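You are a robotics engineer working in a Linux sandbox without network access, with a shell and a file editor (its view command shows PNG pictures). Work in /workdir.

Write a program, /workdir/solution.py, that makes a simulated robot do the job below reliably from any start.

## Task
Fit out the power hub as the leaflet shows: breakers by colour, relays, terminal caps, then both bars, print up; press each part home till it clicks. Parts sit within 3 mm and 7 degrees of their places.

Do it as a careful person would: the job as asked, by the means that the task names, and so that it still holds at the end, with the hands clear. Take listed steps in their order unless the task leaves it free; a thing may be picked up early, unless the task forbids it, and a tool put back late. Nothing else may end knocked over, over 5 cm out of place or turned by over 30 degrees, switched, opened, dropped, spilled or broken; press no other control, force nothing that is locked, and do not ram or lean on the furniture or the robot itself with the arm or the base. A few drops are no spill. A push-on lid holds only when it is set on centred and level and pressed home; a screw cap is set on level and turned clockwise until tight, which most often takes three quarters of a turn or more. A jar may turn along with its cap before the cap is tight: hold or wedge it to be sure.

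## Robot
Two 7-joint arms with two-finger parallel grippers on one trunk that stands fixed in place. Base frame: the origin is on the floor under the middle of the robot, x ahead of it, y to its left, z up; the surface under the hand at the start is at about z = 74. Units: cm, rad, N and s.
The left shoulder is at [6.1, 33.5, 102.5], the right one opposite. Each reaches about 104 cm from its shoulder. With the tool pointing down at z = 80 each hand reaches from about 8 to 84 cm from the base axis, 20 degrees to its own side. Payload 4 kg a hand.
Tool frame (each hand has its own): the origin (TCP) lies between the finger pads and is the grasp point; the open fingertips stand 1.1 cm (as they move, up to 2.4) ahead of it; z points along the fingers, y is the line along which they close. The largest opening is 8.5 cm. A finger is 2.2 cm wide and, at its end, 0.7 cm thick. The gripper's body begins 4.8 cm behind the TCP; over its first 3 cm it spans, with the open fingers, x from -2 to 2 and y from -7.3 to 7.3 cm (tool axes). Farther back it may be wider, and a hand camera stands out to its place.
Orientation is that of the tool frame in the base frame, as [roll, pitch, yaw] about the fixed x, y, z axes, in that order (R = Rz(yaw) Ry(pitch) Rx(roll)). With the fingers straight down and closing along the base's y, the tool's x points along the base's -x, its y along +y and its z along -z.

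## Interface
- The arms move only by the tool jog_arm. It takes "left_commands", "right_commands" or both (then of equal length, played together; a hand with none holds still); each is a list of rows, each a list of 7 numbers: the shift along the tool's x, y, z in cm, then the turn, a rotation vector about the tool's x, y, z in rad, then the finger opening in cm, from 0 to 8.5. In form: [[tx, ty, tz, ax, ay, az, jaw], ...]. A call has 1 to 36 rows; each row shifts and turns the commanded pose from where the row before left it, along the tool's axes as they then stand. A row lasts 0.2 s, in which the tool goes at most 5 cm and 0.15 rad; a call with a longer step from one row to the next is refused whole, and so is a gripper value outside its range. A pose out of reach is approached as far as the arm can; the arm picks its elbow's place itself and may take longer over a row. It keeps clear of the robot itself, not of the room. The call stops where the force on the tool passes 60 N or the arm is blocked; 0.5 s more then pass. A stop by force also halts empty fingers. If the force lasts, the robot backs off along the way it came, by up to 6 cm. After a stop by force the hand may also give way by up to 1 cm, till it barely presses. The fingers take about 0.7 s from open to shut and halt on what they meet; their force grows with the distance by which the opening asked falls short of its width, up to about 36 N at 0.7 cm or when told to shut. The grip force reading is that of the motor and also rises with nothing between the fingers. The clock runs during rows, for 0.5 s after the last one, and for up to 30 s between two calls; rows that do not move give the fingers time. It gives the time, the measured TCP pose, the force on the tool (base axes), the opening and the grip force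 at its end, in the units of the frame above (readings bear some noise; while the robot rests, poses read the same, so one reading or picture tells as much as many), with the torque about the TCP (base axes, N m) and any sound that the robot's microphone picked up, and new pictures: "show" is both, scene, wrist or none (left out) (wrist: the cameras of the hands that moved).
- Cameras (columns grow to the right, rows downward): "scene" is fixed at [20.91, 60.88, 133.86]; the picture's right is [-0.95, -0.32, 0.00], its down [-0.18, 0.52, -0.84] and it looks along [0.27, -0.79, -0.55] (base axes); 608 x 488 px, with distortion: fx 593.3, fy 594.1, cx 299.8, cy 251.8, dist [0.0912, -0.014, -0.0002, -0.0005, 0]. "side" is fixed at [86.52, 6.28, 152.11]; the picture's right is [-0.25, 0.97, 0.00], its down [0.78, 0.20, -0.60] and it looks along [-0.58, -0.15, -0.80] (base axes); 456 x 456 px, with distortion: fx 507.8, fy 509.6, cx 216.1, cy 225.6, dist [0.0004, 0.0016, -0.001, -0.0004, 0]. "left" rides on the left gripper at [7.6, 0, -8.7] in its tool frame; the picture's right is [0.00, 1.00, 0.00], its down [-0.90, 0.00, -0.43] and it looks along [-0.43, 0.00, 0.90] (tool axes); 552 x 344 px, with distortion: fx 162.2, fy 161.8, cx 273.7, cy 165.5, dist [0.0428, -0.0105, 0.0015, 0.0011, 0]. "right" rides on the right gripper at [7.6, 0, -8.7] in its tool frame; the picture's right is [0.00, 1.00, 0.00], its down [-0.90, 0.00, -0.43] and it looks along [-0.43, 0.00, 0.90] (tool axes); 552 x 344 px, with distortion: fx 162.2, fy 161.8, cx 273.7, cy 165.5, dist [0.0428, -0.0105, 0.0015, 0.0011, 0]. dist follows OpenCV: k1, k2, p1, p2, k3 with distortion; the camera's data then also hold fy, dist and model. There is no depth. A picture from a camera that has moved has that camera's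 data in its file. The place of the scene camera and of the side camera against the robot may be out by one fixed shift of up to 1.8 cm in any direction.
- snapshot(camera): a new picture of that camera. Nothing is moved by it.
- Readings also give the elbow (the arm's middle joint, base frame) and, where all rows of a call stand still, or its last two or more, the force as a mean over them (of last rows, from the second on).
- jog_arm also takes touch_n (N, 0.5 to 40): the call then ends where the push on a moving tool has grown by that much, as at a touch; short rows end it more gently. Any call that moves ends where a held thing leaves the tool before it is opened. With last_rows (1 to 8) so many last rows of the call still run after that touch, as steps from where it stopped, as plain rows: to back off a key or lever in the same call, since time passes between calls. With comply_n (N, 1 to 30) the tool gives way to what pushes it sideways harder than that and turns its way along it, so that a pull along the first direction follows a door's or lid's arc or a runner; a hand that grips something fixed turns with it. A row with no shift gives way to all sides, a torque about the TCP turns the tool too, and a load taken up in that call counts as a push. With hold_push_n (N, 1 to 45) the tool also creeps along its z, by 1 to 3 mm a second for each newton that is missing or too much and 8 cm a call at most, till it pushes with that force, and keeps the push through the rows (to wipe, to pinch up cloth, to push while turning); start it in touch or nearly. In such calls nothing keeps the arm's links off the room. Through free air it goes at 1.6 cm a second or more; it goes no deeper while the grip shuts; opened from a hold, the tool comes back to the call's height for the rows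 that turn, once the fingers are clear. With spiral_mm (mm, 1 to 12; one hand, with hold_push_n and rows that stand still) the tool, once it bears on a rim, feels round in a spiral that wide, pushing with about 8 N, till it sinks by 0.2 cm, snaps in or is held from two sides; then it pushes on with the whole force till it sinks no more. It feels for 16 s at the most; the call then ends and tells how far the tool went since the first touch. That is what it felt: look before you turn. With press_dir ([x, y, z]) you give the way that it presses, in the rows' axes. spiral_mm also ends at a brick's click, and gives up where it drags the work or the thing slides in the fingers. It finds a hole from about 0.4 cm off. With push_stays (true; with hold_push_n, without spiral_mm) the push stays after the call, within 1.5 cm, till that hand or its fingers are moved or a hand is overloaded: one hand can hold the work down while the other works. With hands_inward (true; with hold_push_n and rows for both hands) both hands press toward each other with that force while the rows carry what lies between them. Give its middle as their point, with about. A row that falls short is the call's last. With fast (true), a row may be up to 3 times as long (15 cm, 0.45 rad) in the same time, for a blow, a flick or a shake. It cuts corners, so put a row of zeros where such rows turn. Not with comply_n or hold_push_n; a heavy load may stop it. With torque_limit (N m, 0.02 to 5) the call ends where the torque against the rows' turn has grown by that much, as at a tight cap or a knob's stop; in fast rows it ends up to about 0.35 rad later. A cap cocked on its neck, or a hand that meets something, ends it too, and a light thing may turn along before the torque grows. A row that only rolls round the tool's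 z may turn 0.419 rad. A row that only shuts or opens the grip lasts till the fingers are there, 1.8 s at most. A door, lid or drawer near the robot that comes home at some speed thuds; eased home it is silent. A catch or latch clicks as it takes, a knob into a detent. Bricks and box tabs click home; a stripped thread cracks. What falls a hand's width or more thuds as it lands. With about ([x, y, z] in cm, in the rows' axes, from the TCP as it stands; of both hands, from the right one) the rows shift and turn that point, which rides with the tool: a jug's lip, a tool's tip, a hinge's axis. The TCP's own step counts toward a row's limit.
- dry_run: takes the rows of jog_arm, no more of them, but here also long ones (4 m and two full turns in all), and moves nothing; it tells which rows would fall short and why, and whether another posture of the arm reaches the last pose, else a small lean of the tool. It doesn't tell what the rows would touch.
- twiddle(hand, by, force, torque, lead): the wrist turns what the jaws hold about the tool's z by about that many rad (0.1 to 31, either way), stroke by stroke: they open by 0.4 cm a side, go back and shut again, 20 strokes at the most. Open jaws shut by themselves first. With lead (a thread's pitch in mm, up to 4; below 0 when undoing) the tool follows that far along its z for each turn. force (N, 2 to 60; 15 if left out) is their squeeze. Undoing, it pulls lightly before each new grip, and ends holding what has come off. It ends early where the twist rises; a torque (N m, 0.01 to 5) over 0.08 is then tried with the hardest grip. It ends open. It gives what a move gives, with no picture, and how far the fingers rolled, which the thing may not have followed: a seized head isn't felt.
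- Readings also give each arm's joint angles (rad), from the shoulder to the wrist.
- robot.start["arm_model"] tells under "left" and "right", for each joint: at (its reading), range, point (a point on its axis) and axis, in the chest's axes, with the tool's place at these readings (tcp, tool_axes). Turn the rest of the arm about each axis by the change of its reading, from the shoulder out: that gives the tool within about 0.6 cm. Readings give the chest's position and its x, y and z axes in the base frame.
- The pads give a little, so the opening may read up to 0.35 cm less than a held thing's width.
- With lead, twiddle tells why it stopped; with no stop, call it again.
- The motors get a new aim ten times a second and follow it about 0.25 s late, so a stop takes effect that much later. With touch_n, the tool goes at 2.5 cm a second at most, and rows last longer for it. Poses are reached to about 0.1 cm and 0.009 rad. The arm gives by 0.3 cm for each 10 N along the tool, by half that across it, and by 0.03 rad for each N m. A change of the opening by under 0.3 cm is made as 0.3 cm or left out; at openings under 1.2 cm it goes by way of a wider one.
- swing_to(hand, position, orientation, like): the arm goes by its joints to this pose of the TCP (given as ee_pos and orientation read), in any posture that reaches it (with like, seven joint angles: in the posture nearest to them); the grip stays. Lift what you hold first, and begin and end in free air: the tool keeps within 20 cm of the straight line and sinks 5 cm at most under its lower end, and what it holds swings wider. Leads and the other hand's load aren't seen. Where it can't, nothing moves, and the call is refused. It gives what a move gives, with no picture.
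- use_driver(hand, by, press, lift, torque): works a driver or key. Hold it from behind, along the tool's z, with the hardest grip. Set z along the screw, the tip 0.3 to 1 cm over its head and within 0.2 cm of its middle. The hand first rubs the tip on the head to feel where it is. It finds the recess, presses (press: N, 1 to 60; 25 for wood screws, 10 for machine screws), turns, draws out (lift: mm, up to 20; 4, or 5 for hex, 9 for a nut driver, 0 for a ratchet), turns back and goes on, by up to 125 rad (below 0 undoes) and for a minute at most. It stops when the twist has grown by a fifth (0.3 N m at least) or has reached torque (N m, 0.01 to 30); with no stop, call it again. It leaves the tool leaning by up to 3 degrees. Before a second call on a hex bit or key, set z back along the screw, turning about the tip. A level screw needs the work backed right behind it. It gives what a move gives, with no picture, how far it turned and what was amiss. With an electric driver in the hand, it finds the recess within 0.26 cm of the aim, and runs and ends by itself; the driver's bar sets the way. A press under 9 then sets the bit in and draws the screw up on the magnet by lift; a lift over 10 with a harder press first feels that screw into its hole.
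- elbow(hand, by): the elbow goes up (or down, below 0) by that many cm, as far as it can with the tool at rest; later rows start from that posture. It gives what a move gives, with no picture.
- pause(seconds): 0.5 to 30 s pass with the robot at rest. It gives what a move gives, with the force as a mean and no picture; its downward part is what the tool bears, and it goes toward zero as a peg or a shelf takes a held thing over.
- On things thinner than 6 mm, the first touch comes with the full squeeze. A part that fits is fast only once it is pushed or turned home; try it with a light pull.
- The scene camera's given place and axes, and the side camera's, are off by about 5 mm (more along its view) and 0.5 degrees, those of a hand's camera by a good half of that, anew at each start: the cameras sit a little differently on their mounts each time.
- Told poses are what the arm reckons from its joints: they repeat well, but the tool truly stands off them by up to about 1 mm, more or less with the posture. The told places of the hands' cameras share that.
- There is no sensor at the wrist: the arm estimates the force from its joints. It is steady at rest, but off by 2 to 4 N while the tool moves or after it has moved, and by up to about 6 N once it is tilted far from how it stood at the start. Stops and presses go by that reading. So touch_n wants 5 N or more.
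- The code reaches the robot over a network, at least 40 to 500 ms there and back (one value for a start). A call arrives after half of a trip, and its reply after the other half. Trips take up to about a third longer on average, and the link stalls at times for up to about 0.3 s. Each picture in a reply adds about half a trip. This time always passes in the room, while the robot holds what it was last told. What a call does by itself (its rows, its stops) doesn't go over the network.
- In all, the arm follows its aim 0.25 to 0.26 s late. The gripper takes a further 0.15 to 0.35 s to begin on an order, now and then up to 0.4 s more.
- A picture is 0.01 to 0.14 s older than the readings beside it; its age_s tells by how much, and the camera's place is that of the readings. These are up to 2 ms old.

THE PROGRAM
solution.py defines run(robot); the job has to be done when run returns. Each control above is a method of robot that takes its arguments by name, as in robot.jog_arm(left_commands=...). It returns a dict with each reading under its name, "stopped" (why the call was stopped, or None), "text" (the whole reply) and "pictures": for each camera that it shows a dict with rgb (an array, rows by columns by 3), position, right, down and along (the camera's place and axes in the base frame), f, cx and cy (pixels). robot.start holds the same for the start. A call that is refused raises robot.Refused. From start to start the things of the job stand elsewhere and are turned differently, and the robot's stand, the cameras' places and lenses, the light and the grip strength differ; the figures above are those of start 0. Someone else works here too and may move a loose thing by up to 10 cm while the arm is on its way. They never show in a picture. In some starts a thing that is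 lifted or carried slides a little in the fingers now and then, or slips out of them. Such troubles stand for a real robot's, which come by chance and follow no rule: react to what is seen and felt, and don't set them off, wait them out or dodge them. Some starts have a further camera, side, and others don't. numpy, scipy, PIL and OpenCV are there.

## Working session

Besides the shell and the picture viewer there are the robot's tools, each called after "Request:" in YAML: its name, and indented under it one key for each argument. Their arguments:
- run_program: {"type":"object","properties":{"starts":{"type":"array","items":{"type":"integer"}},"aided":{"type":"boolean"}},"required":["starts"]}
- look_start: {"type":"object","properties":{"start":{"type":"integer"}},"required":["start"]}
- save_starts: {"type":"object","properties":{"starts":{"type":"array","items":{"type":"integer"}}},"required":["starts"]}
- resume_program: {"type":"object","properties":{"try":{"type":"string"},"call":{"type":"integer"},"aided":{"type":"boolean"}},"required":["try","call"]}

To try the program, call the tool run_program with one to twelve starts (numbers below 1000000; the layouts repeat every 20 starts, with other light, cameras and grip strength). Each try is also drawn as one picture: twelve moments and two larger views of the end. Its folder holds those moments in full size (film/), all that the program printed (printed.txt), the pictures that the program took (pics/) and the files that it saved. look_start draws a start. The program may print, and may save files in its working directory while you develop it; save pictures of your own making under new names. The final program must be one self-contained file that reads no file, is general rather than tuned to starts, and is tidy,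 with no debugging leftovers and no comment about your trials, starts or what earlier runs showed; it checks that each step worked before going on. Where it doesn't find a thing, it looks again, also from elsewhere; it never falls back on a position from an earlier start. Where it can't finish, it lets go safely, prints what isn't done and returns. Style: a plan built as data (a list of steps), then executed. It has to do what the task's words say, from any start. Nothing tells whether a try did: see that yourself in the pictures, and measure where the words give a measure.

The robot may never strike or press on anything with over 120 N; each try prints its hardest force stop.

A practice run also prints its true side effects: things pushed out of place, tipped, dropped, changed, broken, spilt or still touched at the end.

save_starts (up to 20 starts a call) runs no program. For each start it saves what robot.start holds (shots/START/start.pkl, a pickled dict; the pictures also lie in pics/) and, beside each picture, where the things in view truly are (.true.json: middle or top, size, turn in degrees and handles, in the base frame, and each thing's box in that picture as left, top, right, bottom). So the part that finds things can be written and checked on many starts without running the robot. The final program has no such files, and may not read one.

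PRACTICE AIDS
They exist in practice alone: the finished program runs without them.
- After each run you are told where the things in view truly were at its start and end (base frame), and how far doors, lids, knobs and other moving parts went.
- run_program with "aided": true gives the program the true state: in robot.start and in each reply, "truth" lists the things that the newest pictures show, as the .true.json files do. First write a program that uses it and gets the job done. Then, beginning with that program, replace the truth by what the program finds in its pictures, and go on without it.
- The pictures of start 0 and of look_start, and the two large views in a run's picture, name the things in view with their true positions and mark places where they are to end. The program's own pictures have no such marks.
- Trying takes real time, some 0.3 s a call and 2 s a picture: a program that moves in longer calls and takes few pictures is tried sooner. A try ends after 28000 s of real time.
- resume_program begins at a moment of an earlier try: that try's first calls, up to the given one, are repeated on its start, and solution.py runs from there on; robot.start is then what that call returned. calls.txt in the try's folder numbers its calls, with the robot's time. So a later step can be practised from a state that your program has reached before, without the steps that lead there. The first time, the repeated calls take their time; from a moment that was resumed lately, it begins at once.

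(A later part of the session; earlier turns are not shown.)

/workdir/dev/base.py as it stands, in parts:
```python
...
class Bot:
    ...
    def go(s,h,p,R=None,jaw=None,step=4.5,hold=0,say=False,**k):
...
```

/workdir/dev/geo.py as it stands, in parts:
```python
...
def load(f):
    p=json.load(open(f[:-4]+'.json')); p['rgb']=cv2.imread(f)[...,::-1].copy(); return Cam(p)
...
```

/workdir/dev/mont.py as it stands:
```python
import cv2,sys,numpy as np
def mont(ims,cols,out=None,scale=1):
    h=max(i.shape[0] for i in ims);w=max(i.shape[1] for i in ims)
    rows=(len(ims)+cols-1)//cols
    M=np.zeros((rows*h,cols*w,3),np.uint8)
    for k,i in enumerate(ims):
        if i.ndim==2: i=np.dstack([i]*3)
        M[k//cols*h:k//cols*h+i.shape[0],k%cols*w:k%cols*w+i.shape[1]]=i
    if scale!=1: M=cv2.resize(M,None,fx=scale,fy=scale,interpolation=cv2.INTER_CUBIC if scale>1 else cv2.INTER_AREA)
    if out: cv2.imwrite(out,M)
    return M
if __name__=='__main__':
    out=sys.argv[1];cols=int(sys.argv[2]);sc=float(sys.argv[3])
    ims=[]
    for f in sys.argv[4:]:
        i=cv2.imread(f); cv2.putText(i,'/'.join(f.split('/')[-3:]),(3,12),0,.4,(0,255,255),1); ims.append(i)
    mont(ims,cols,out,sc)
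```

```bash
mkdir -p /workdir/src; cd /workdir/src; cat > a_head.py <<'E'
"""Fit out the power hub as its leaflet shows: breakers, relays, terminal caps, bars.

Lengths are in cm, angles in rad. The hub's own frame has u toward its far row
and v toward the terminals.
"""
from collections import namedtuple
from itertools import permutations

import cv2
import numpy as np
from scipy.optimize import least_squares
from scipy.spatial.transform import Rotation

# ------------------------------------------------------------------ the kit

TABLE = 74.0
DECK = TABLE + 3.2                      # top face of the hub
RACK = TABLE + 1.9                      # top face of a parts rack
PLATE = TABLE + 0.4                     # the hub's base plate
HUB_HALF = np.array([5.6, 12.0])
PLATE_HALF = np.array([6.9, 13.3])
NEAR, FAR = -3.0, 3.0                   # u of the two rows
BREAKER_V = (1.0, -1.4, -3.8, -6.2, -8.6)
RELAY_V, STUD_V, BAR_V = 6.2, 10.3, -3.8
BAR_HOLE = 7.0                          # from the middle of a bar to each hole

# size: the body along u, v and z as it sits on the hub; blades: what stands out below it;
# rest, mouth, home: height of the body's top where it is laid out, where the part meets
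# the mouth of its seat and where it is home; bite: how far down it the fingertips reach;
# enter: how far it is led into its seat before it is let go.
Kind = namedtuple("Kind", "name size blades rest mouth home bite enter")
BREAKER = Kind("breaker", (2.9, 0.9, 2.2), 1.2, RACK + 2.2, DECK + 3.4, DECK + 2.2, 1.0, 0.65)
RELAY = Kind("relay", (2.6, 2.6, 2.5), 1.2, RACK + 2.5, DECK + 3.7, DECK + 2.5, 1.2, 0.65)
CAP = Kind("cap", (2.2, 2.2, 2.0), 0.0, TABLE + 2.0, DECK + 3.3, DECK + 2.0, 1.4, 1.0)
BAR = Kind("bar", (1.6, 15.8, 1.0), 0.0, TABLE + 1.0, DECK + 4.2, DECK + 3.3, 0.8, 0.7)
KIND_OF = {"orange": BREAKER, "green": BREAKER, "yellow": BREAKER, "blue": RELAY,
           "red": CAP, "black": CAP, "white": BAR}

Seat = namedtuple("Seat", "colour u v")
LEAFLET = [
    [Seat(c, NEAR, v) for c, v in zip(("orange", "green", "orange", "yellow", "green"), BREAKER_V)],
    [Seat(c, FAR, v) for c, v in zip(("yellow", "orange", "green", "orange", "yellow"), BREAKER_V)],
    [Seat("blue", FAR, RELAY_V), Seat("blue", NEAR, RELAY_V)],
    [Seat("red", FAR, STUD_V), Seat("black", NEAR, STUD_V)],
    [Seat("white", FAR, BAR_V), Seat("white", NEAR, BAR_V)],
]

# Dark slits on the hub's deck (u, v, length), and the middles of its printed marks.
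SLITS = ([(u + du, v, 0.85) for u in (NEAR, FAR) for du in (-0.8, 0.8) for v in BREAKER_V]
         + [(u + du, RELAY_V + dv, 0.7) for u in (NEAR, FAR) for du in (-0.65, 0.65) for dv in (-0.8, 0.8)])
PRINTS = ([(u, v) for u in (-4.9, 4.9) for v in BREAKER_V]
          + [(0.0, v) for v in (6.9, 5.5, -0.8, -2.0, -3.2, -4.5, -5.8, -7.0)]
          + [(-1.1, STUD_V), (1.1, STUD_V)])

UP = np.array([0.0, 0.0, 1.0])


def spin(yaw):
    return Rotation.from_euler("z", yaw).as_matrix()


def wrap(angle, period=2 * np.pi):
    return (angle + period / 2) % period - period / 2


def ramp(x, zero, one):
    return np.clip((x - zero) / (one - zero), 0.0, 1.0)


class Hub(namedtuple("Hub", "x y yaw")):
    def point(self, u, v, z=DECK):
        c, s = np.cos(self.yaw), np.sin(self.yaw)
        return np.stack(np.broadcast_arrays(self.x + c * u - s * v, self.y + s * u + c * v, z), -1)

    def local(self, point):
        d = np.asarray(point)[..., :2] - (self.x, self.y)
        return d @ spin(self.yaw)[:2, :2]

E
cat > b_hub.py <<'E'

# ------------------------------------------------------------------ pictures

class View:
    """A picture with its camera; fix is the shift and turn by which the camera's mount is off."""

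    def __init__(self, picture, fix=np.zeros(6), white=np.ones(3)):
        self.picture, self.white = picture, white
        left, _, right = np.linalg.svd(np.array([picture[k] for k in ("right", "down", "along")], float))
        told = left @ right
        self.axes = Rotation.from_rotvec(fix[3:]).as_matrix() @ told
        self.origin = np.asarray(picture["position"], float) + fix[:3] @ told
        self.focal = np.array([picture["f"], picture.get("fy", picture["f"])])
        self.centre = np.array([picture["cx"], picture["cy"]])
        self.dist = np.asarray(picture.get("dist", np.zeros(5)), float)
        self._rgb = None

    @property
    def rgb(self):
        if self._rgb is None:
            self._rgb = (self.picture["rgb"] / self.white).astype(np.float32)
        return self._rgb

    def project(self, points):
        q = (np.asarray(points, float) - self.origin) @ self.axes.T
        x, y = np.moveaxis(q[..., :2] / np.maximum(q[..., 2:], 1e-3), -1, 0)
        r2 = x * x + y * y
        k1, k2, p1, p2, k3 = self.dist
        bounded = np.minimum(r2, 4.5)
        gain = 1 + bounded * (k1 + bounded * (k2 + bounded * k3))
        bent = np.stack([x * gain + 2 * p1 * x * y + p2 * (r2 + 2 * x * x),
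                         y * gain + 2 * p2 * x * y + p1 * (r2 + 2 * y * y)], -1)
        return np.where(r2[..., None] < 4.5, bent * self.focal + self.centre, -999.0)

    def sample(self, image, pixels, outside=0.0):
        """The image at an array (rows, columns, 2) of pixel places."""
        return cv2.remap(image, pixels.astype(np.float32), None, cv2.INTER_LINEAR, borderValue=(outside,) * 4)

    def unhidden(self, pixels):
        """Which pixels lie in the part of the picture that the fingers never cover."""
        x, y = np.moveaxis((pixels - self.centre) / self.focal, -1, 0)
        height, width = self.picture["rgb"].shape[:2]
        inside = (pixels > 2).all(-1) & (pixels[..., 0] < width - 3) & (pixels[..., 1] < height - 3)
        return inside & (y < 0.06 + 0.3 * ramp(np.abs(x), 0.6, 1.0))


def grid(low, high, step):
    return np.meshgrid(*(np.arange(a, b + step / 2, step) for a, b in zip(low, high)), indexing="ij")


def peak(score):
    """Place of a score map's highest value, finer than its cells, and that value."""
    at = np.array(np.unravel_index(score.argmax(), score.shape))
    fine = at.astype(float)
    for axis, step in enumerate(np.eye(2, dtype=int)):
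        if not 0 < at[axis] < score.shape[axis] - 1:
            return fine, 0.0
        a, b, c = (score[tuple(at + k * step)] for k in (-1, 0, 1))
        fine[axis] += 0.5 * (a - c) / min(a - 2 * b + c, -1e-9)
    return fine, float(score.max())


# ------------------------------------------------------------------ finding the hub

DECK_CELL = 0.04
DECK_REACH = HUB_HALF + 1.2
DECK_U, DECK_V = grid(-DECK_REACH, DECK_REACH, DECK_CELL)


def drawn_slits():
    image = np.zeros(DECK_U.shape, np.float32)
    for u, v, length in SLITS:
        image += (ramp(np.abs(DECK_U - u), length / 2 + 0.02, length / 2 - 0.02)
                  * ramp(np.abs(DECK_V - v), 0.11, 0.07))
    return cv2.GaussianBlur(image, (0, 0), 0.09 / DECK_CELL)


def deck_marks(view, hub):
    """The deck as from above, with its dark marks bright; nan where it can't be seen."""
    pixels = view.project(hub.point(DECK_U, DECK_V))
    grey = cv2.GaussianBlur(view.sample(view.rgb, pixels).mean(2), (0, 0), 1.0)
    ground = cv2.morphologyEx(grey, cv2.MORPH_CLOSE, np.ones((19, 19), np.uint8))
    return np.where(view.unhidden(pixels), 1 - grey / (ground + 1), np.nan).astype(np.float32)


def match_marks(view, hub, pattern, marks, search=0.3, least=0.75):
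    """Those of the marks (u, v) that the view shows, and where they seem to lie on the deck."""
    image = deck_marks(view, hub)
    half, slack = round(0.62 / DECK_CELL), round(search / DECK_CELL)
    known, seen = [], []
    for mark in marks:
        i, j = np.round((np.array(mark[:2]) + DECK_REACH) / DECK_CELL).astype(int)
        wide = half + slack
        window = image[max(i - wide, 0):i + wide + 1, max(j - wide, 0):j + wide + 1]
        if window.shape != (2 * wide + 1,) * 2 or np.isnan(window).any():
            continue
        patch = pattern[i - half:i + half + 1, j - half:j + half + 1]
        at, score = peak(cv2.matchTemplate(window, patch, cv2.TM_CCOEFF_NORMED))
        if score > least:
            known.append(mark[:2])
            seen.append(mark[:2] + (at - slack) * DECK_CELL)
    return np.reshape(known, (-1, 2)), np.reshape(seen, (-1, 2))


def shifted_hub(hub, known, seen):
    """The hub's pose that brings the marks onto the places where they were seen, and how many agree."""
    target = hub.point(*seen.T)[:, :2]

    def misfit(change):
        apart = Hub(*(hub + change)).point(*known.T)[:, :2] - target
        return np.r_[apart.ravel(), change[2] * 4]

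    start = np.r_[np.median(misfit(np.zeros(3))[:-1].reshape(-1, 2), 0) * -1, 0.0]
    change = least_squares(misfit, start, loss="soft_l1", f_scale=0.03).x
    agreeing = np.linalg.norm(misfit(change)[:-1].reshape(-1, 2), axis=1) < 0.1
    return Hub(*(hub + change)), int(agreeing.sum())


def lock_on_hub(view, hub):
    """A rough pose of the hub made exact by its slits, and how many of them confirm it."""
    pattern, slack = drawn_slits(), round(1.1 / DECK_CELL)
    best = (-1.0, hub)
    for turn in (0.0, -0.03, 0.03, -0.06, 0.06):
        turned = hub._replace(yaw=hub.yaw + turn)
        image = np.nan_to_num(deck_marks(view, turned))
        at, score = peak(cv2.matchTemplate(image, pattern[slack:-slack, slack:-slack], cv2.TM_CCOEFF_NORMED))
        if score > best[0]:
            best = (score, Hub(*turned.point(*(at - slack) * DECK_CELL)[:2], turned.yaw))
    known, seen = match_marks(view, best[1], pattern, SLITS, least=0.6)
    return shifted_hub(best[1], known, seen) if len(known) >= 6 else (hub, 0)


def guess_hub(view, count=4):
    """Rough poses of things that look like the hub: a grey deck in a dark rim on wood."""
    cell = 0.3
    x, y = grid((20, -45), (100, 45), cell)
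    pixels = view.project(np.dstack([x, y, np.full(x.shape, DECK)]))
    rgb, seen = view.sample(view.rgb, pixels) + 4, view.unhidden(pixels)
    warmth, light = np.log(rgb[..., 0] / rgb[..., 2]), rgb.mean(2)
    wood_warmth, wood_light = np.percentile(warmth[seen], 75), np.percentile(light[seen], 75)
    neutral = ramp(wood_warmth - warmth, 0.2, 0.4) * seen
    deck = (neutral * ramp(light / wood_light, 0.45, 0.65) * ramp(light / wood_light, 1.45, 1.25)).astype(np.float32)
    wood = (ramp(wood_warmth - warmth, 0.3, 0.15) * seen).astype(np.float32)
    yaws = np.arange(-0.6, 0.61, 0.06)
    scores = []
    for yaw in yaws:
        u, v = np.moveaxis(np.abs(Hub(0, 0, yaw).local(np.dstack(grid((-18, -18), (18, 18), cell)))), -1, 0)
        out = np.maximum(u - HUB_HALF[0], v - HUB_HALF[1])
        inner, rim, outer = (mask.astype(np.float32) / mask.sum()
                             for mask in (out < 0, (out > 0) & (out < 1.2), (out > 1.8) & (out < 3.2)))
        scores.append(cv2.filter2D(deck, -1, inner - rim, borderType=cv2.BORDER_CONSTANT)
                      + 0.5 * cv2.filter2D(wood, -1, outer, borderType=cv2.BORDER_CONSTANT))
    scores, guesses = np.array(scores), []
    for _ in range(count):
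        k, i, j = np.unravel_index(scores.argmax(), scores.shape)
        guesses.append(Hub(x[i, j], y[i, j], yaws[k]))
        scores[:, np.hypot(x - x[i, j], y - y[i, j]) < 1.5] = 0
    return guesses


def calibrate(pictures, hub):
    """The camera's mounting error and the hub's pose from several views, or None if they disagree."""
    pattern, sightings = drawn_slits(), []
    for picture in pictures:
        view = View(picture)
        rough, count = lock_on_hub(view, hub)
        if count >= 8:
            known, seen = match_marks(view, rough, pattern, SLITS, search=0.2)
            sightings.append((picture, known, view.project(rough.point(*seen.T))))
    if len(sightings) < 3:
        return None

    def pixel_errors(x):
        errors = []
        for (picture, known, pixels), sag in zip(sightings, x[9:].reshape(-1, 3)):
            errors.append(View(picture, x[:6]).project(Hub(*x[6:9]).point(*known.T) + sag) - pixels)
        return np.concatenate(errors).ravel()

    def misfit(x):
        return np.r_[pixel_errors(x) / 0.25, x[:3] / 0.5, x[3:6] / 0.008, x[9:] / 0.04]

    x = least_squares(misfit, np.r_[np.zeros(6), hub, np.zeros(3 * len(sightings))]).x
    x = least_squares(misfit, x, loss="soft_l1", f_scale=2.0).x
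    if np.median(np.abs(pixel_errors(x))) > 0.5:
        return None
    return x[:6], Hub(*x[6:9])


def deck_white(view, hub):
    """The camera's colour cast, from the grey of the deck."""
    pixels = view.project(hub.point(*grid((-4.5, -9), (4.5, 9), 0.5)))
    grey = np.median(view.sample(view.rgb, pixels)[view.unhidden(pixels)], 0)
    return grey / grey.mean()

E
cd ../dev; cat > lib.py <<'E'
import glob,json,pickle,cv2,numpy as np,time,sys
src=''.join(open(f).read() for f in sorted(glob.glob('/workdir/src/[a-z]_*.py')))
exec(compile(src,'sol','exec'))
from mont import mont
np.set_printoptions(precision=3,suppress=True,linewidth=160)
def pic(f):
    p=json.load(open(f[:-4]+'.json')); p['rgb']=cv2.imread(f)[...,::-1].copy(); return p
HT=pickle.load(open('/workdir/dev/hubs_true.pkl','rb'))
E
cat > t1.py <<'E'
from lib import *
t=time.time()
for s in range(20):
    P=pickle.load(open(f'../shots/{s}/start.pkl','rb'))['pictures']; o=''
    for k in ('left','right'):
        v=View(P[k]); G=guess_hub(v); L=[lock_on_hub(v,g) for g in G[:2]]
        o+=f" {k} {(np.array(G[0])-[*HT[s],0]).round(2)} "+' '.join(f'{(np.array(h)-[*HT[s],0]).round(2)}:{n}' for h,n in L[:1])+f' {L[1][1]}'
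    print(s,o)
print(time.time()-t)
f=sorted(glob.glob('../runs/004_start0/pics/*right.png'))[9:]
for sel in ([0,2,6,7,8],[1,3,7],[0,1,2,3,6,7,8]):
    t=time.time();print(calibrate([pic(f[i]) for i in sel],Hub(52.4,-6.1,0.01)),time.time()-t)
E
python3 t1.py
```

```text
0  left [-0.4 -0.  -0. ] [-0.13 -0.23 -0.  ]:27 14 right [-0.4 -0.  -0. ] [-0.3  -0.14  0.  ]:17 15
1  left [ 0.2  0.4 -0. ] [0.14 0.18 0.  ]:28 16 right [-0.7  0.4 -0. ] [-0.12  0.33 -0.  ]:18 12
2  left [-0.1  0.6 -0. ] [0.31 0.27 0.  ]:28 16 right [-0.4 -0.3 -0. ] [-0.12 -0.21  0.01]:20 14
3  left [-0.1  0.5 -0. ] [-0.12  0.25  0.  ]:28 16 right [-0.4 -0.1 -0. ] [-0.3  -0.05 -0.  ]:24 16
4  left [-0.4  0.5 -0. ] [-0.2   0.16 -0.  ]:15 14 right [-0.7  0.2 -0. ] [-0.21  0.18  0.  ]:21 14
5  left [-2.1  -0.   -0.06] [-1.55  0.17  0.  ]:3 0 right [-0.6 -0.6 -0. ] [-0.21 -0.53  0.  ]:8 0
6  left [-1.1  -0.2  -0.06] [-1.64 -0.37 -0.1 ]:1 5 right [-1.1  0.1 -0. ] [-0.15 -0.08 -0.  ]:13 0
7  left [-1.1   0.3   0.06] [-0.25  0.28 -0.  ]:10 0 right [-30.8  17.7  -0. ] [-30.8  17.7  -0. ]:0 0
8  left [-29.5 -17.   -0. ] [-29.5 -17.   -0. ]:0 0 right [-33.1   14.5   -0.12] [-33.1   14.5   -0.12]:0 0
9  left [-31.1  -9.2  -0. ] [-31.1  -9.2  -0. ]:0 0 right [-4.4  0.1 -0. ] [-4.4  0.1 -0. ]:0 4
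10  left [-0.4  0.1 -0. ] [-0.4  -0.12  0.  ]:26 16 right [ 0.2  0.1 -0. ] [ 0.2   0.28 -0.  ]:25 16
11  left [-0.3   0.2   0.06] [0.1  0.23 0.01]:14 9 right [-31.8  22.1  -0. ] [-31.8  22.1  -0. ]:0 0
12  left [-0.3  0.3 -0. ] [-0.16  0.07  0.  ]:27 16 right [-0.9  -0.   -0.06] [0.09 0.16 0.  ]:16 0
13  left [ 0.2  0.3 -0. ] [ 0.32 -0.09  0.01]:19 14 right [ 0.2  0.3 -0. ] [ 0.22  0.47 -0.  ]:13 12
14  left [-34.4 -15.3  -0. ] [-34.4 -15.3  -0. ]:0 0 right [-32.3  17.7  -0. ] [-32.3  17.7  -0. ]:0 0
15  left [-0.1  0.2 -0. ] [-0.04 -0.17  0.  ]:28 16 right [-0.1 -0.1 -0. ] [ 0.06 -0.2  -0.  ]:16 12
16  left [-33.9  17.7  -0. ] [-34.33  18.87  -0.01]:0 0 right [-33.6  20.4  -0. ] [-33.6  20.4  -0. ]:0 0
17  left [-31.6  -9.6  -0. ] [-31.6  -9.6  -0. ]:0 0 right [-39.1  -27.9    0.12] [-39.1  -27.9    0.12]:0 0
18  left [-33.8  -15.    -0.06] [-33.35 -15.51  -0.06]:1 0 right [-1.1  -1.2  -0.06] [-0.2  -1.06 -0.  ]:5 7
19  left [-31.4 -12.4  -0. ] [-31.4 -12.4  -0. ]:0 0 right [-33.2   24.5   -0.06] [-33.2   24.5   -0.06]:0 0
25.756786584854126
None 1.2739160060882568
None 0.7513787746429443
None 1.846057415008545
```

```bash
cd /workdir/dev; cat > t2.py <<'E'
from lib import *
f=sorted(glob.glob('../runs/004_start0/pics/*right.png'))[9:]
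hub=Hub(52.4,-6.1,0.01)
for x in f:
    v=View(pic(x)); h,n=lock_on_hub(v,hub); k,s=match_marks(v,h,drawn_slits(),SLITS,search=0.2)
    print(np.array(h),n,len(k),(s-k).std(0) if len(k) else '')
v=View(pic(f[1]));h,n=lock_on_hub(v,hub)
cv2.imwrite('../v/a.png',np.vstack([np.nan_to_num(deck_marks(v,h)),drawn_slits()])*300)
E
python3 t2.py
```

```text
[52.461 -5.599 -0.   ] 4 16 [0.098 0.085]
[52.467 -5.808 -0.004] 3 19 [0.105 0.11 ]
[52.501 -6.064 -0.01 ] 3 17 [0.113 0.099]
[52.146 -5.9    0.003] 3 15 [0.095 0.099]
[52.148 -5.873  0.003] 2 15 [0.092 0.099]
[52.13  -5.89   0.001] 3 17 [0.097 0.112]
[52.499 -6.086  0.004] 3 12 [0.104 0.075]
[52.448 -6.042  0.004] 2 20 [0.1  0.11]
[52.472 -6.186  0.004] 1 8 [0.103 0.043][ WARN:0@3.515] global loadsave.cpp:1063 imwrite_ Unsupported depth image for selected encoder is fallbacked to CV_8U.
```

```bash
cd /workdir/src; python3 - <<'E'
s=open('b_hub.py').read()
a=s.index('def shifted_hub'); b=s.index('def lock_on_hub')
s=s[:a]+'''def shifted_hub(hub, known, seen, about=(0.0, 0.0), stiffness=4.0):
    """The hub's pose that brings the marks to where they were seen, and how many agree.

    A camera nearer or farther than told swells the deck; the pose is exact at the place about.
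    """
    target = hub.point(*seen.T)[:, :2]

    def misfit(x):
        apart = Hub(*(hub + x[:3])).point(*(known + x[3] * (known - about)).T)[:, :2] - target
        return np.r_[apart.ravel(), x[2:] * stiffness]

    start = np.r_[-np.median(misfit(np.zeros(4))[:-2].reshape(-1, 2), 0), 0.0, 0.0]
    x = least_squares(misfit, start, loss="soft_l1", f_scale=0.03).x
    agreeing = np.linalg.norm(misfit(x)[:-2].reshape(-1, 2), axis=1) < 0.12
    return Hub(*(hub + x[:3])), int(agreeing.sum())


'''+s[b:]
s=s.replace("SLITS, least=0.6)\n    return shifted_hub(best[1], known, seen) if","SLITS, search=0.42, least=0.6)\n    return shifted_hub(best[1], known, seen, stiffness=0.5) if")
s=s.replace("SLITS, search=0.2)","SLITS, search=0.42)")
open('b_hub.py','w').write(s)
E
cd ../dev; sed -i 's/search=0.2/search=0.42/' t2.py; python3 t2.py 2>&1 | head -9; sed -i 's/for s in range(20)/for s in range(0)/' t1.py; python3 t1.py
```

```text
[ WARN:0@3.374] global loadsave.cpp:1063 imwrite_ Unsupported depth image for selected encoder is fallbacked to CV_8U.
[52.417 -5.657  0.001] 28 28 [0.099 0.168]
[52.411 -5.939 -0.   ] 25 28 [0.107 0.176]
[52.428 -6.184 -0.001] 22 25 [0.108 0.165]
[52.174 -5.772  0.   ] 14 15 [0.094 0.099]
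[52.178 -5.746  0.001] 15 15 [0.091 0.099]
[52.173 -5.828  0.001] 17 17 [0.098 0.113]
[52.482 -5.925  0.   ] 12 12 [0.103 0.074]
[52.457 -6.158  0.002] 20 20 [0.1  0.11]
2.6226043701171875e-06
(array([-0.135,  0.084, -0.499,  0.001, -0.   ,  0.   ]), Hub(x=np.float64(52.36718927092192), y=np.float64(-5.9826277208135465), yaw=np.float64(0.0009229090426210508))) 1.6756422519683838
(array([-0.128,  0.082, -0.512,  0.002, -0.001,  0.001]), Hub(x=np.float64(52.359904364162915), y=np.float64(-5.992464448016466), yaw=np.float64(0.001968206143805299))) 0.9456722736358643
(array([-0.137,  0.09 , -0.503,  0.001, -0.   ,  0.001]), Hub(x=np.float64(52.36831539839853), y=np.float64(-5.994627496202052), yaw=np.float64(0.0010432834414388248))) 2.181222915649414
```

```bash
cd /workdir/src; cat > c_parts.py <<'E'

# ------------------------------------------------------------------ finding the parts

class Part(namedtuple("Part", "colour centre axes")):
    """A part's body: its middle, and its u, v and z axes as columns."""

    @property
    def kind(self):
        return KIND_OF[self.colour]

    @property
    def yaw(self):
        level = 0 if abs(self.axes[2, 0]) < 0.7 else 1
        return np.arctan2(self.axes[1, level], self.axes[0, level]) - level * np.pi / 2

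    @property
    def top(self):
        return self.centre + self.axes[:, 2] * self.kind.size[2] / 2

    def place(self, points):
        return self.centre + np.asarray(points) @ self.axes.T

    def moved(self, twist):
        return Part(self.colour, self.centre + twist[:3], Rotation.from_rotvec(twist[3:]).as_matrix() @ self.axes)

    def corners(self):
        half = np.array(self.kind.size) / 2
        if self.kind is CAP:
            around = np.arange(24) * np.pi / 12
            return np.array([(r * np.cos(a), r * np.sin(a), z) for a in around
                             for r, z in ((half[0], -half[2]), (half[0], half[2] - 0.15), (half[0] - 0.1, half[2]))])
        return half * np.array([(a, b, c) for a in (-1, 1) for b in (-1, 1) for c in (-1, 1)])


def upright(colour, xy, top, yaw):
    return Part(colour, np.r_[xy[:2], top - KIND_OF[colour].size[2] / 2], spin(yaw))


def colour_map(view, colour):
    """For each pixel, from 0 to 1, how much it has this colour."""
    hue, sat, val = np.moveaxis(cv2.cvtColor(cv2.GaussianBlur(view.rgb, (0, 0), 0.5), cv2.COLOR_RGB2HSV), -1, 0)
    hue = (hue + 60) % 360 - 60

    def band(a, b, c, d):
        return ramp(hue, a, b) * ramp(hue, d, c)

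    wood = band(26, 31, 43, 47) * ramp(sat, 0.25, 0.33) * ramp(sat, 0.66, 0.58)
    light = val / (np.median(val[wood > 0.5]) if (wood > 0.5).sum() > 200 else 170.0)
    lit = ramp(val, 12, 25)
    maps = {
        "wood": lambda: band(22, 26, 45, 52) * ramp(sat, 0.2, 0.3) * ramp(sat, 0.8, 0.68),
        "orange": lambda: lit * np.maximum(band(8, 12, 24, 28) * ramp(sat, 0.62, 0.76),
                                           band(8, 11, 20, 24) * ramp(sat, 0.35, 0.45) * ramp(light, 0.9, 1.1)),
        "yellow": lambda: lit * np.maximum(band(35, 40, 55, 65) * ramp(sat, 0.58, 0.72),
                                           band(42, 45, 55, 65) * ramp(sat, 0.35, 0.45) * ramp(light, 1.0, 1.15)),
        "green": lambda: lit * band(65, 95, 160, 175) * ramp(sat, 0.18, 0.32),
        "blue": lambda: lit * band(185, 205, 250, 270) * ramp(sat, 0.16, 0.28),
        "red": lambda: lit * band(-25, -15, 8, 15) * ramp(sat, 0.38, 0.52),
        "black": lambda: ramp(light, 0.58, 0.42) * ramp(sat * light, 0.13, 0.08) * ramp(sat, 0.5, 0.38),
        "white": lambda: ramp(light, 0.55, 0.75) * ramp(sat, 0.28, 0.18),
    }
    return maps[colour]().astype(np.float32)


def outline(view, part, spacing=0.15):
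    """Points of the part's outline in its own frame, with their pixels and outward normals."""
    corners = part.corners()
    q = (part.place(corners) - view.origin) @ view.axes.T
    flat = q[:, :2] / np.maximum(q[:, 2:], 1.0)
    hull = corners[cv2.convexHull((flat * 1000).astype(np.float32), returnPoints=False).ravel()]
    points, ahead = [], []
    for a, b in zip(hull, np.roll(hull, -1, 0)):
        length = np.linalg.norm(b - a)
        count = int(min(max(length / spacing, 1), 40))
        along = a + np.outer((np.arange(count) + 0.5) / count, b - a)
        points.append(along)
        ahead.append(along + 0.01 * (b - a) / length)
    points = np.concatenate(points)
    pixels = view.project(part.place(points))
    tangent = view.project(part.place(np.concatenate(ahead))) - pixels
    return points, pixels, tangent[:, ::-1] * (1, -1) / (np.linalg.norm(tangent, axis=1, keepdims=True) + 1e-9)


def likeness(view, part, tint, wood=None):
    """How well the part's outline encloses the colour, from 0 to 1; with wood, it must lie on wood."""
    pixels = outline(view, part, 0.5)[1]
    if view.unhidden(pixels).mean() < 0.4 or pixels.min() < -200:
        return 0.0
    low = np.maximum(pixels.min(0).astype(int) - 7, 0)
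    high = np.minimum(pixels.max(0).astype(int) + 9, tint.shape[::-1])
    window = np.s_[low[1]:high[1], low[0]:high[0]]
    fine = np.zeros(((high - low) * 4)[::-1], np.uint8)
    cv2.fillConvexPoly(fine, cv2.convexHull(np.round((pixels - low) * 4 + 1.5).astype(np.int32)), 255)
    inside = cv2.resize(fine, tuple(high - low), interpolation=cv2.INTER_AREA) / 255.0
    seen = view.unhidden(np.dstack(np.meshgrid(np.arange(low[0], high[0]), np.arange(low[1], high[1]))))
    away = cv2.distanceTransform((inside < 0.5).astype(np.uint8), cv2.DIST_L2, 3)
    near, colour = seen & (away < 4), tint[window]
    score = np.minimum(inside, colour)[near].sum() / (np.maximum(inside, colour)[near].sum() + 1e-6)
    ring = seen & (away > 2.5) & (away < 6.5)
    if wood is not None and ring.any():
        score *= ramp(wood[window][ring].mean(), 0.1, 0.35)
    return float(score)


def edge_offsets(view, tint, pixels, normals, reach):
    """How far along each normal the colour's edge lies, and how clear it is."""
    steps = np.arange(-reach - 2, reach + 2.1, 0.5)
    rays = pixels[:, None] + normals[:, None] * steps[None, :, None]
    rgb, colour = view.sample(view.rgb, rays), view.sample(tint, rays)
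    change = np.linalg.norm(rgb[:, 4:] - rgb[:, :-4], axis=2)
    leaves = np.clip(colour[:, :-8] - colour[:, 8:], 0, 1)
    crest = (change[:, 2:-2] >= change[:, 1:-3]) & (change[:, 2:-2] >= change[:, 3:-1])
    merit = crest * np.sqrt(change[:, 2:-2]) * (leaves + 0.1) * np.exp(-0.5 * (steps[4:-4] / reach) ** 2)
    best, each = merit.argmax(1), np.arange(len(pixels))
    a, b, c = (change[each, best + 2 + k] for k in (-1, 0, 1))
    offset = steps[best + 4] + 0.25 * np.clip((a - c) / np.minimum(a - 2 * b + c, -1e-6), -1, 1)
    return offset, ramp(b, 10, 40) * (0.3 + 0.7 * leaves[each, best]) * crest[each, best]


def fit_outline(view, part, tint, freedoms, reaches=(4.0, 2.5, 1.5), between_fingers=False):
    """The part moved onto its outline in the picture, and the share of the outline that agrees.

    freedoms: the twists (shift, turn) by which it may be off, each as long as it is likely to be.
    """
    freedoms = np.array(freedoms, float)
    x, agreeing = np.zeros(len(freedoms)), 0.0
    for reach in reaches:
        points, pixels, normals = outline(view, part.moved(x @ freedoms))
        offset, weight = edge_offsets(view, tint, pixels, normals, reach)
        seen = np.ones(len(pixels), bool) if between_fingers else view.unhidden(pixels)
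        target, weight = pixels + normals * offset[:, None], weight * seen
        for _ in range(4):
            def across(y):
                return ((view.project(part.moved(y @ freedoms).place(points)) - target) * normals).sum(1)

            error = across(x)
            slope = np.array([(across(x + 0.01 * e) - error) / 0.01 for e in np.eye(len(x))]).T
            trust = weight / (1 + (error / (0.35 * reach)) ** 2) / 0.6 ** 2
            x = x - np.linalg.solve(slope.T @ (slope * trust[:, None]) + np.eye(len(x)), slope.T @ (trust * error) + x)
        agreeing = ((np.abs(error) < 0.9) & (weight > 0.15)).sum() / max(seen.sum(), 1)
    return part.moved(x @ freedoms), float(agreeing)


def shift(direction, by):
    return np.r_[np.asarray(direction) * by, 0, 0, 0]


def turn(axis, by):
    return np.r_[0, 0, 0, np.asarray(axis) * by]


LEVEL_FREEDOMS = (shift((1, 0, 0), 1.0), shift((0, 1, 0), 1.0), turn(UP, 0.3))


def colour_spots(view, tint, colour, hub):
    """Places on the bench in front of and beside the hub where the colour gathers."""
    kind, cell = KIND_OF[colour], 0.2
    u, v = grid((-36, -42), (16, 42), cell)
    points = hub.point(u, v, kind.rest - kind.size[2] / 2)
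    pixels = view.project(points)
    flat = view.sample(tint, pixels) * view.unhidden(pixels)
    if kind is BAR:
        responses = []
        for yaw in np.arange(0, np.pi, np.pi / 36):
            a, b = np.moveaxis(np.abs(Hub(0, 0, yaw).local(np.dstack(grid((-9.6,) * 2, (9.6,) * 2, cell)))), -1, 0)
            inner, outer = (a < 0.7) & (b < 7.8), (a < 1.9) & (b < 9.2) & ((a > 1.3) | (b > 8.3))
            responses.append(cv2.filter2D(flat, -1, (inner / inner.sum() - outer / outer.sum()).astype(np.float32)))
        response, least, apart = np.max(responses, 0), 0.45, 13
    else:
        response = cv2.GaussianBlur(flat, (0, 0), 0.6 / cell) - cv2.GaussianBlur(flat, (0, 0), 1.8 / cell)
        least, apart = 0.17, 11
    tops = (response >= cv2.dilate(response, np.ones((apart, apart), np.uint8))) & (response > least)
    return points[tops][np.argsort(-response[tops])][:14]


def best_guess(view, tint, poses):
    return max(poses, key=lambda part: likeness(view, part, tint))


def find_parts(view, colour, hub):
    """The loose parts of a colour that the view shows, as (likeness, part)."""
    kind, tint, wood = KIND_OF[colour], colour_map(view, colour), colour_map(view, "wood")
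    turns = {BREAKER: np.arange(12) / 12, RELAY: np.arange(4) / 8, CAP: [0.0], BAR: np.arange(36) / 36}[kind]
    found = []
    for spot in colour_spots(view, tint, colour, hub):
        part = best_guess(view, tint, [upright(colour, spot, kind.rest, np.pi * t) for t in turns])
        part, _ = fit_outline(view, part, tint, LEVEL_FREEDOMS)
        found.append((likeness(view, part, tint, wood), part))
    return found

E
cd ../dev; cat > t3.py <<'E'
from lib import *
import collections
COL={'relay':'blue','retaining bar':'white'}
col=lambda t:COL.get(t['name'],t['name'].split()[0])
good=collections.defaultdict(list);bad=collections.defaultdict(list);t0=time.time()
for s in range(20):
    P=pickle.load(open(f'../shots/{s}/start.pkl','rb'))['pictures']; hub=Hub(*HT[s],0)
    T={}
    for k in P:
        for t in json.load(open(f'../shots/{s}/pics/000_{k}.true.json'))['things']: T[tuple(t['centre'])]=t
    T=list(T.values())
    for k in ('left','right'):
        v=View(P[k]); px=v.project(hub.point(*grid((-4.5,-9),(4.5,9),.5)))
        if v.unhidden(px).mean()<.2: continue
        v=View(P[k],white=deck_white(v,hub))
        for c in KIND_OF:
            F=find_parts(v,c,hub); used=set()
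            for t in T:
                if col(t)!=c: continue
                p=np.array(t['centre']); 
                d=[np.linalg.norm(f.centre[:2]-p[:2]) for _,f in F]
                hit=bool(d) and min(d)<1.5
                used|={i for i,x in enumerate(d) if x<1.5}
                if not v.unhidden(v.project(p+[2,0,2])) or abs(p[1]-v.origin[1])>30: continue
                if hit:
                    sc,f=F[int(np.argmin(d))]; good[c].append((sc,min(d),abs(np.degrees(wrap(f.yaw-np.radians(t['yaw'])-np.pi/2,np.pi/(2 if c=='blue' else 1))))))
                    if sc<.45: print('low',s,k,c,p,round(sc,2))
                else: print('miss',s,k,c,p)
            for i,(sc,f) in enumerate(F):
                if i not in used and sc>.35: bad[c].append((round(sc,2),s,k[0],hub.local(f.centre).round().tolist()))
for c in good: print(c,len(good[c]),np.percentile(good[c],[0,10,50,100],axis=0).T.round(2).tolist(),'\n   bad',len(bad[c]),sorted(bad[c],reverse=True)[:8])
print(time.time()-t0)
E
python3 t3.py
```

```text
low 0 right black [ 32.1 -16.9  75. ] 0.39
miss 1 left black [30.1 -5.8 75. ]
low 2 right black [ 32.5 -19.5  75. ] 0.42
low 4 right black [ 29.7 -10.1  75. ] 0.39
low 5 left black [ 33.8 -10.6  75. ] 0.36
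low 6 left black [ 41.3 -12.7  75. ] 0.45
low 9 left black [40.2  1.7 75. ] 0.39
miss 10 right black [ 29.6 -16.   75. ]
low 11 right black [39.6 -9.3 75. ] 0.41
low 12 right black [46.9  2.  75. ] 0.37
low 13 right green [ 35.  -27.5  76.4] 0.28
low 14 left black [ 39.3 -13.   75. ] 0.41
low 15 right blue [ 54.7 -16.9  76.5] 0.37
low 15 right black [ 36.5 -10.   75. ] 0.4
low 19 left black [40.4  1.5 75. ] 0.43
orange 54 [[0.54, 0.71, 0.8, 0.89], [0.05, 0.1, 0.26, 0.67], [0.01, 0.47, 2.17, 22.96]] 
   bad 2 [(0.86, 18, 'r', [-1.0, 21.0]), (0.81, 18, 'r', [-5.0, 20.0])]
green 48 [[0.28, 0.7, 0.8, 0.89], [0.01, 0.14, 0.31, 0.89], [0.07, 0.43, 2.84, 23.91]] 
   bad 3 [(0.69, 18, 'r', [-9.0, 20.0]), (0.62, 19, 'l', [-16.0, -23.0]), (0.58, 19, 'l', [-20.0, -24.0])]
yellow 48 [[0.64, 0.7, 0.79, 0.86], [0.04, 0.1, 0.23, 0.58], [0.05, 0.29, 2.13, 12.74]] 
   bad 1 [(0.81, 18, 'r', [-13.0, 20.0])]
red 20 [[0.52, 0.54, 0.66, 0.74], [0.01, 0.13, 0.23, 0.58], [0.13, 1.2, 18.58, 85.65]] 
   bad 0 []
black 23 [[0.36, 0.39, 0.45, 0.55], [0.05, 0.11, 0.29, 0.66], [0.39, 9.73, 42.74, 89.29]] 
   bad 252 [(0.66, 5, 'r', [-28.0, -10.0]), (0.64, 5, 'r', [-28.0, -14.0]), (0.63, 5, 'r', [-28.0, -21.0]), (0.63, 0, 'l', [-28.0, 17.0]), (0.62, 4, 'r', [-28.0, -8.0]), (0.59, 10, 'r', [5.0, -12.0]), (0.59, 2, 'l', [-28.0, 9.0]), (0.58, 9, 'r', [-3.0, -13.0])]
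white 60 [[0.82, 0.84, 0.91, 0.96], [0.04, 0.19, 0.39, 0.94], [0.0, 0.08, 0.39, 1.35]] 
   bad 97 [(0.89, 0, 'r', [10.0, -11.0]), (0.8, 0, 'l', [-28.0, -16.0]), (0.78, 0, 'l', [-28.0, -4.0]), (0.78, 0, 'l', [-28.0, -4.0]), (0.77, 0, 'l', [-28.0, -10.0]), (0.76, 5, 'l', [-34.0, -25.0]), (0.74, 0, 'l', [-28.0, 40.0]), (0.74, 0, 'l', [-28.0, 33.0])]
blue 12 [[0.37, 0.48, 0.59, 0.67], [0.04, 0.13, 0.25, 0.48], [0.51, 1.55, 2.69, 29.71]] 
   bad 4 [(0.7, 13, 'r', [6.0, 26.0]), (0.56, 18, 'r', [4.0, 21.0]), (0.56, 5, 'r', [6.0, 19.0]), (0.51, 7, 'l', [2.0, -18.0])]
24.053637742996216
```

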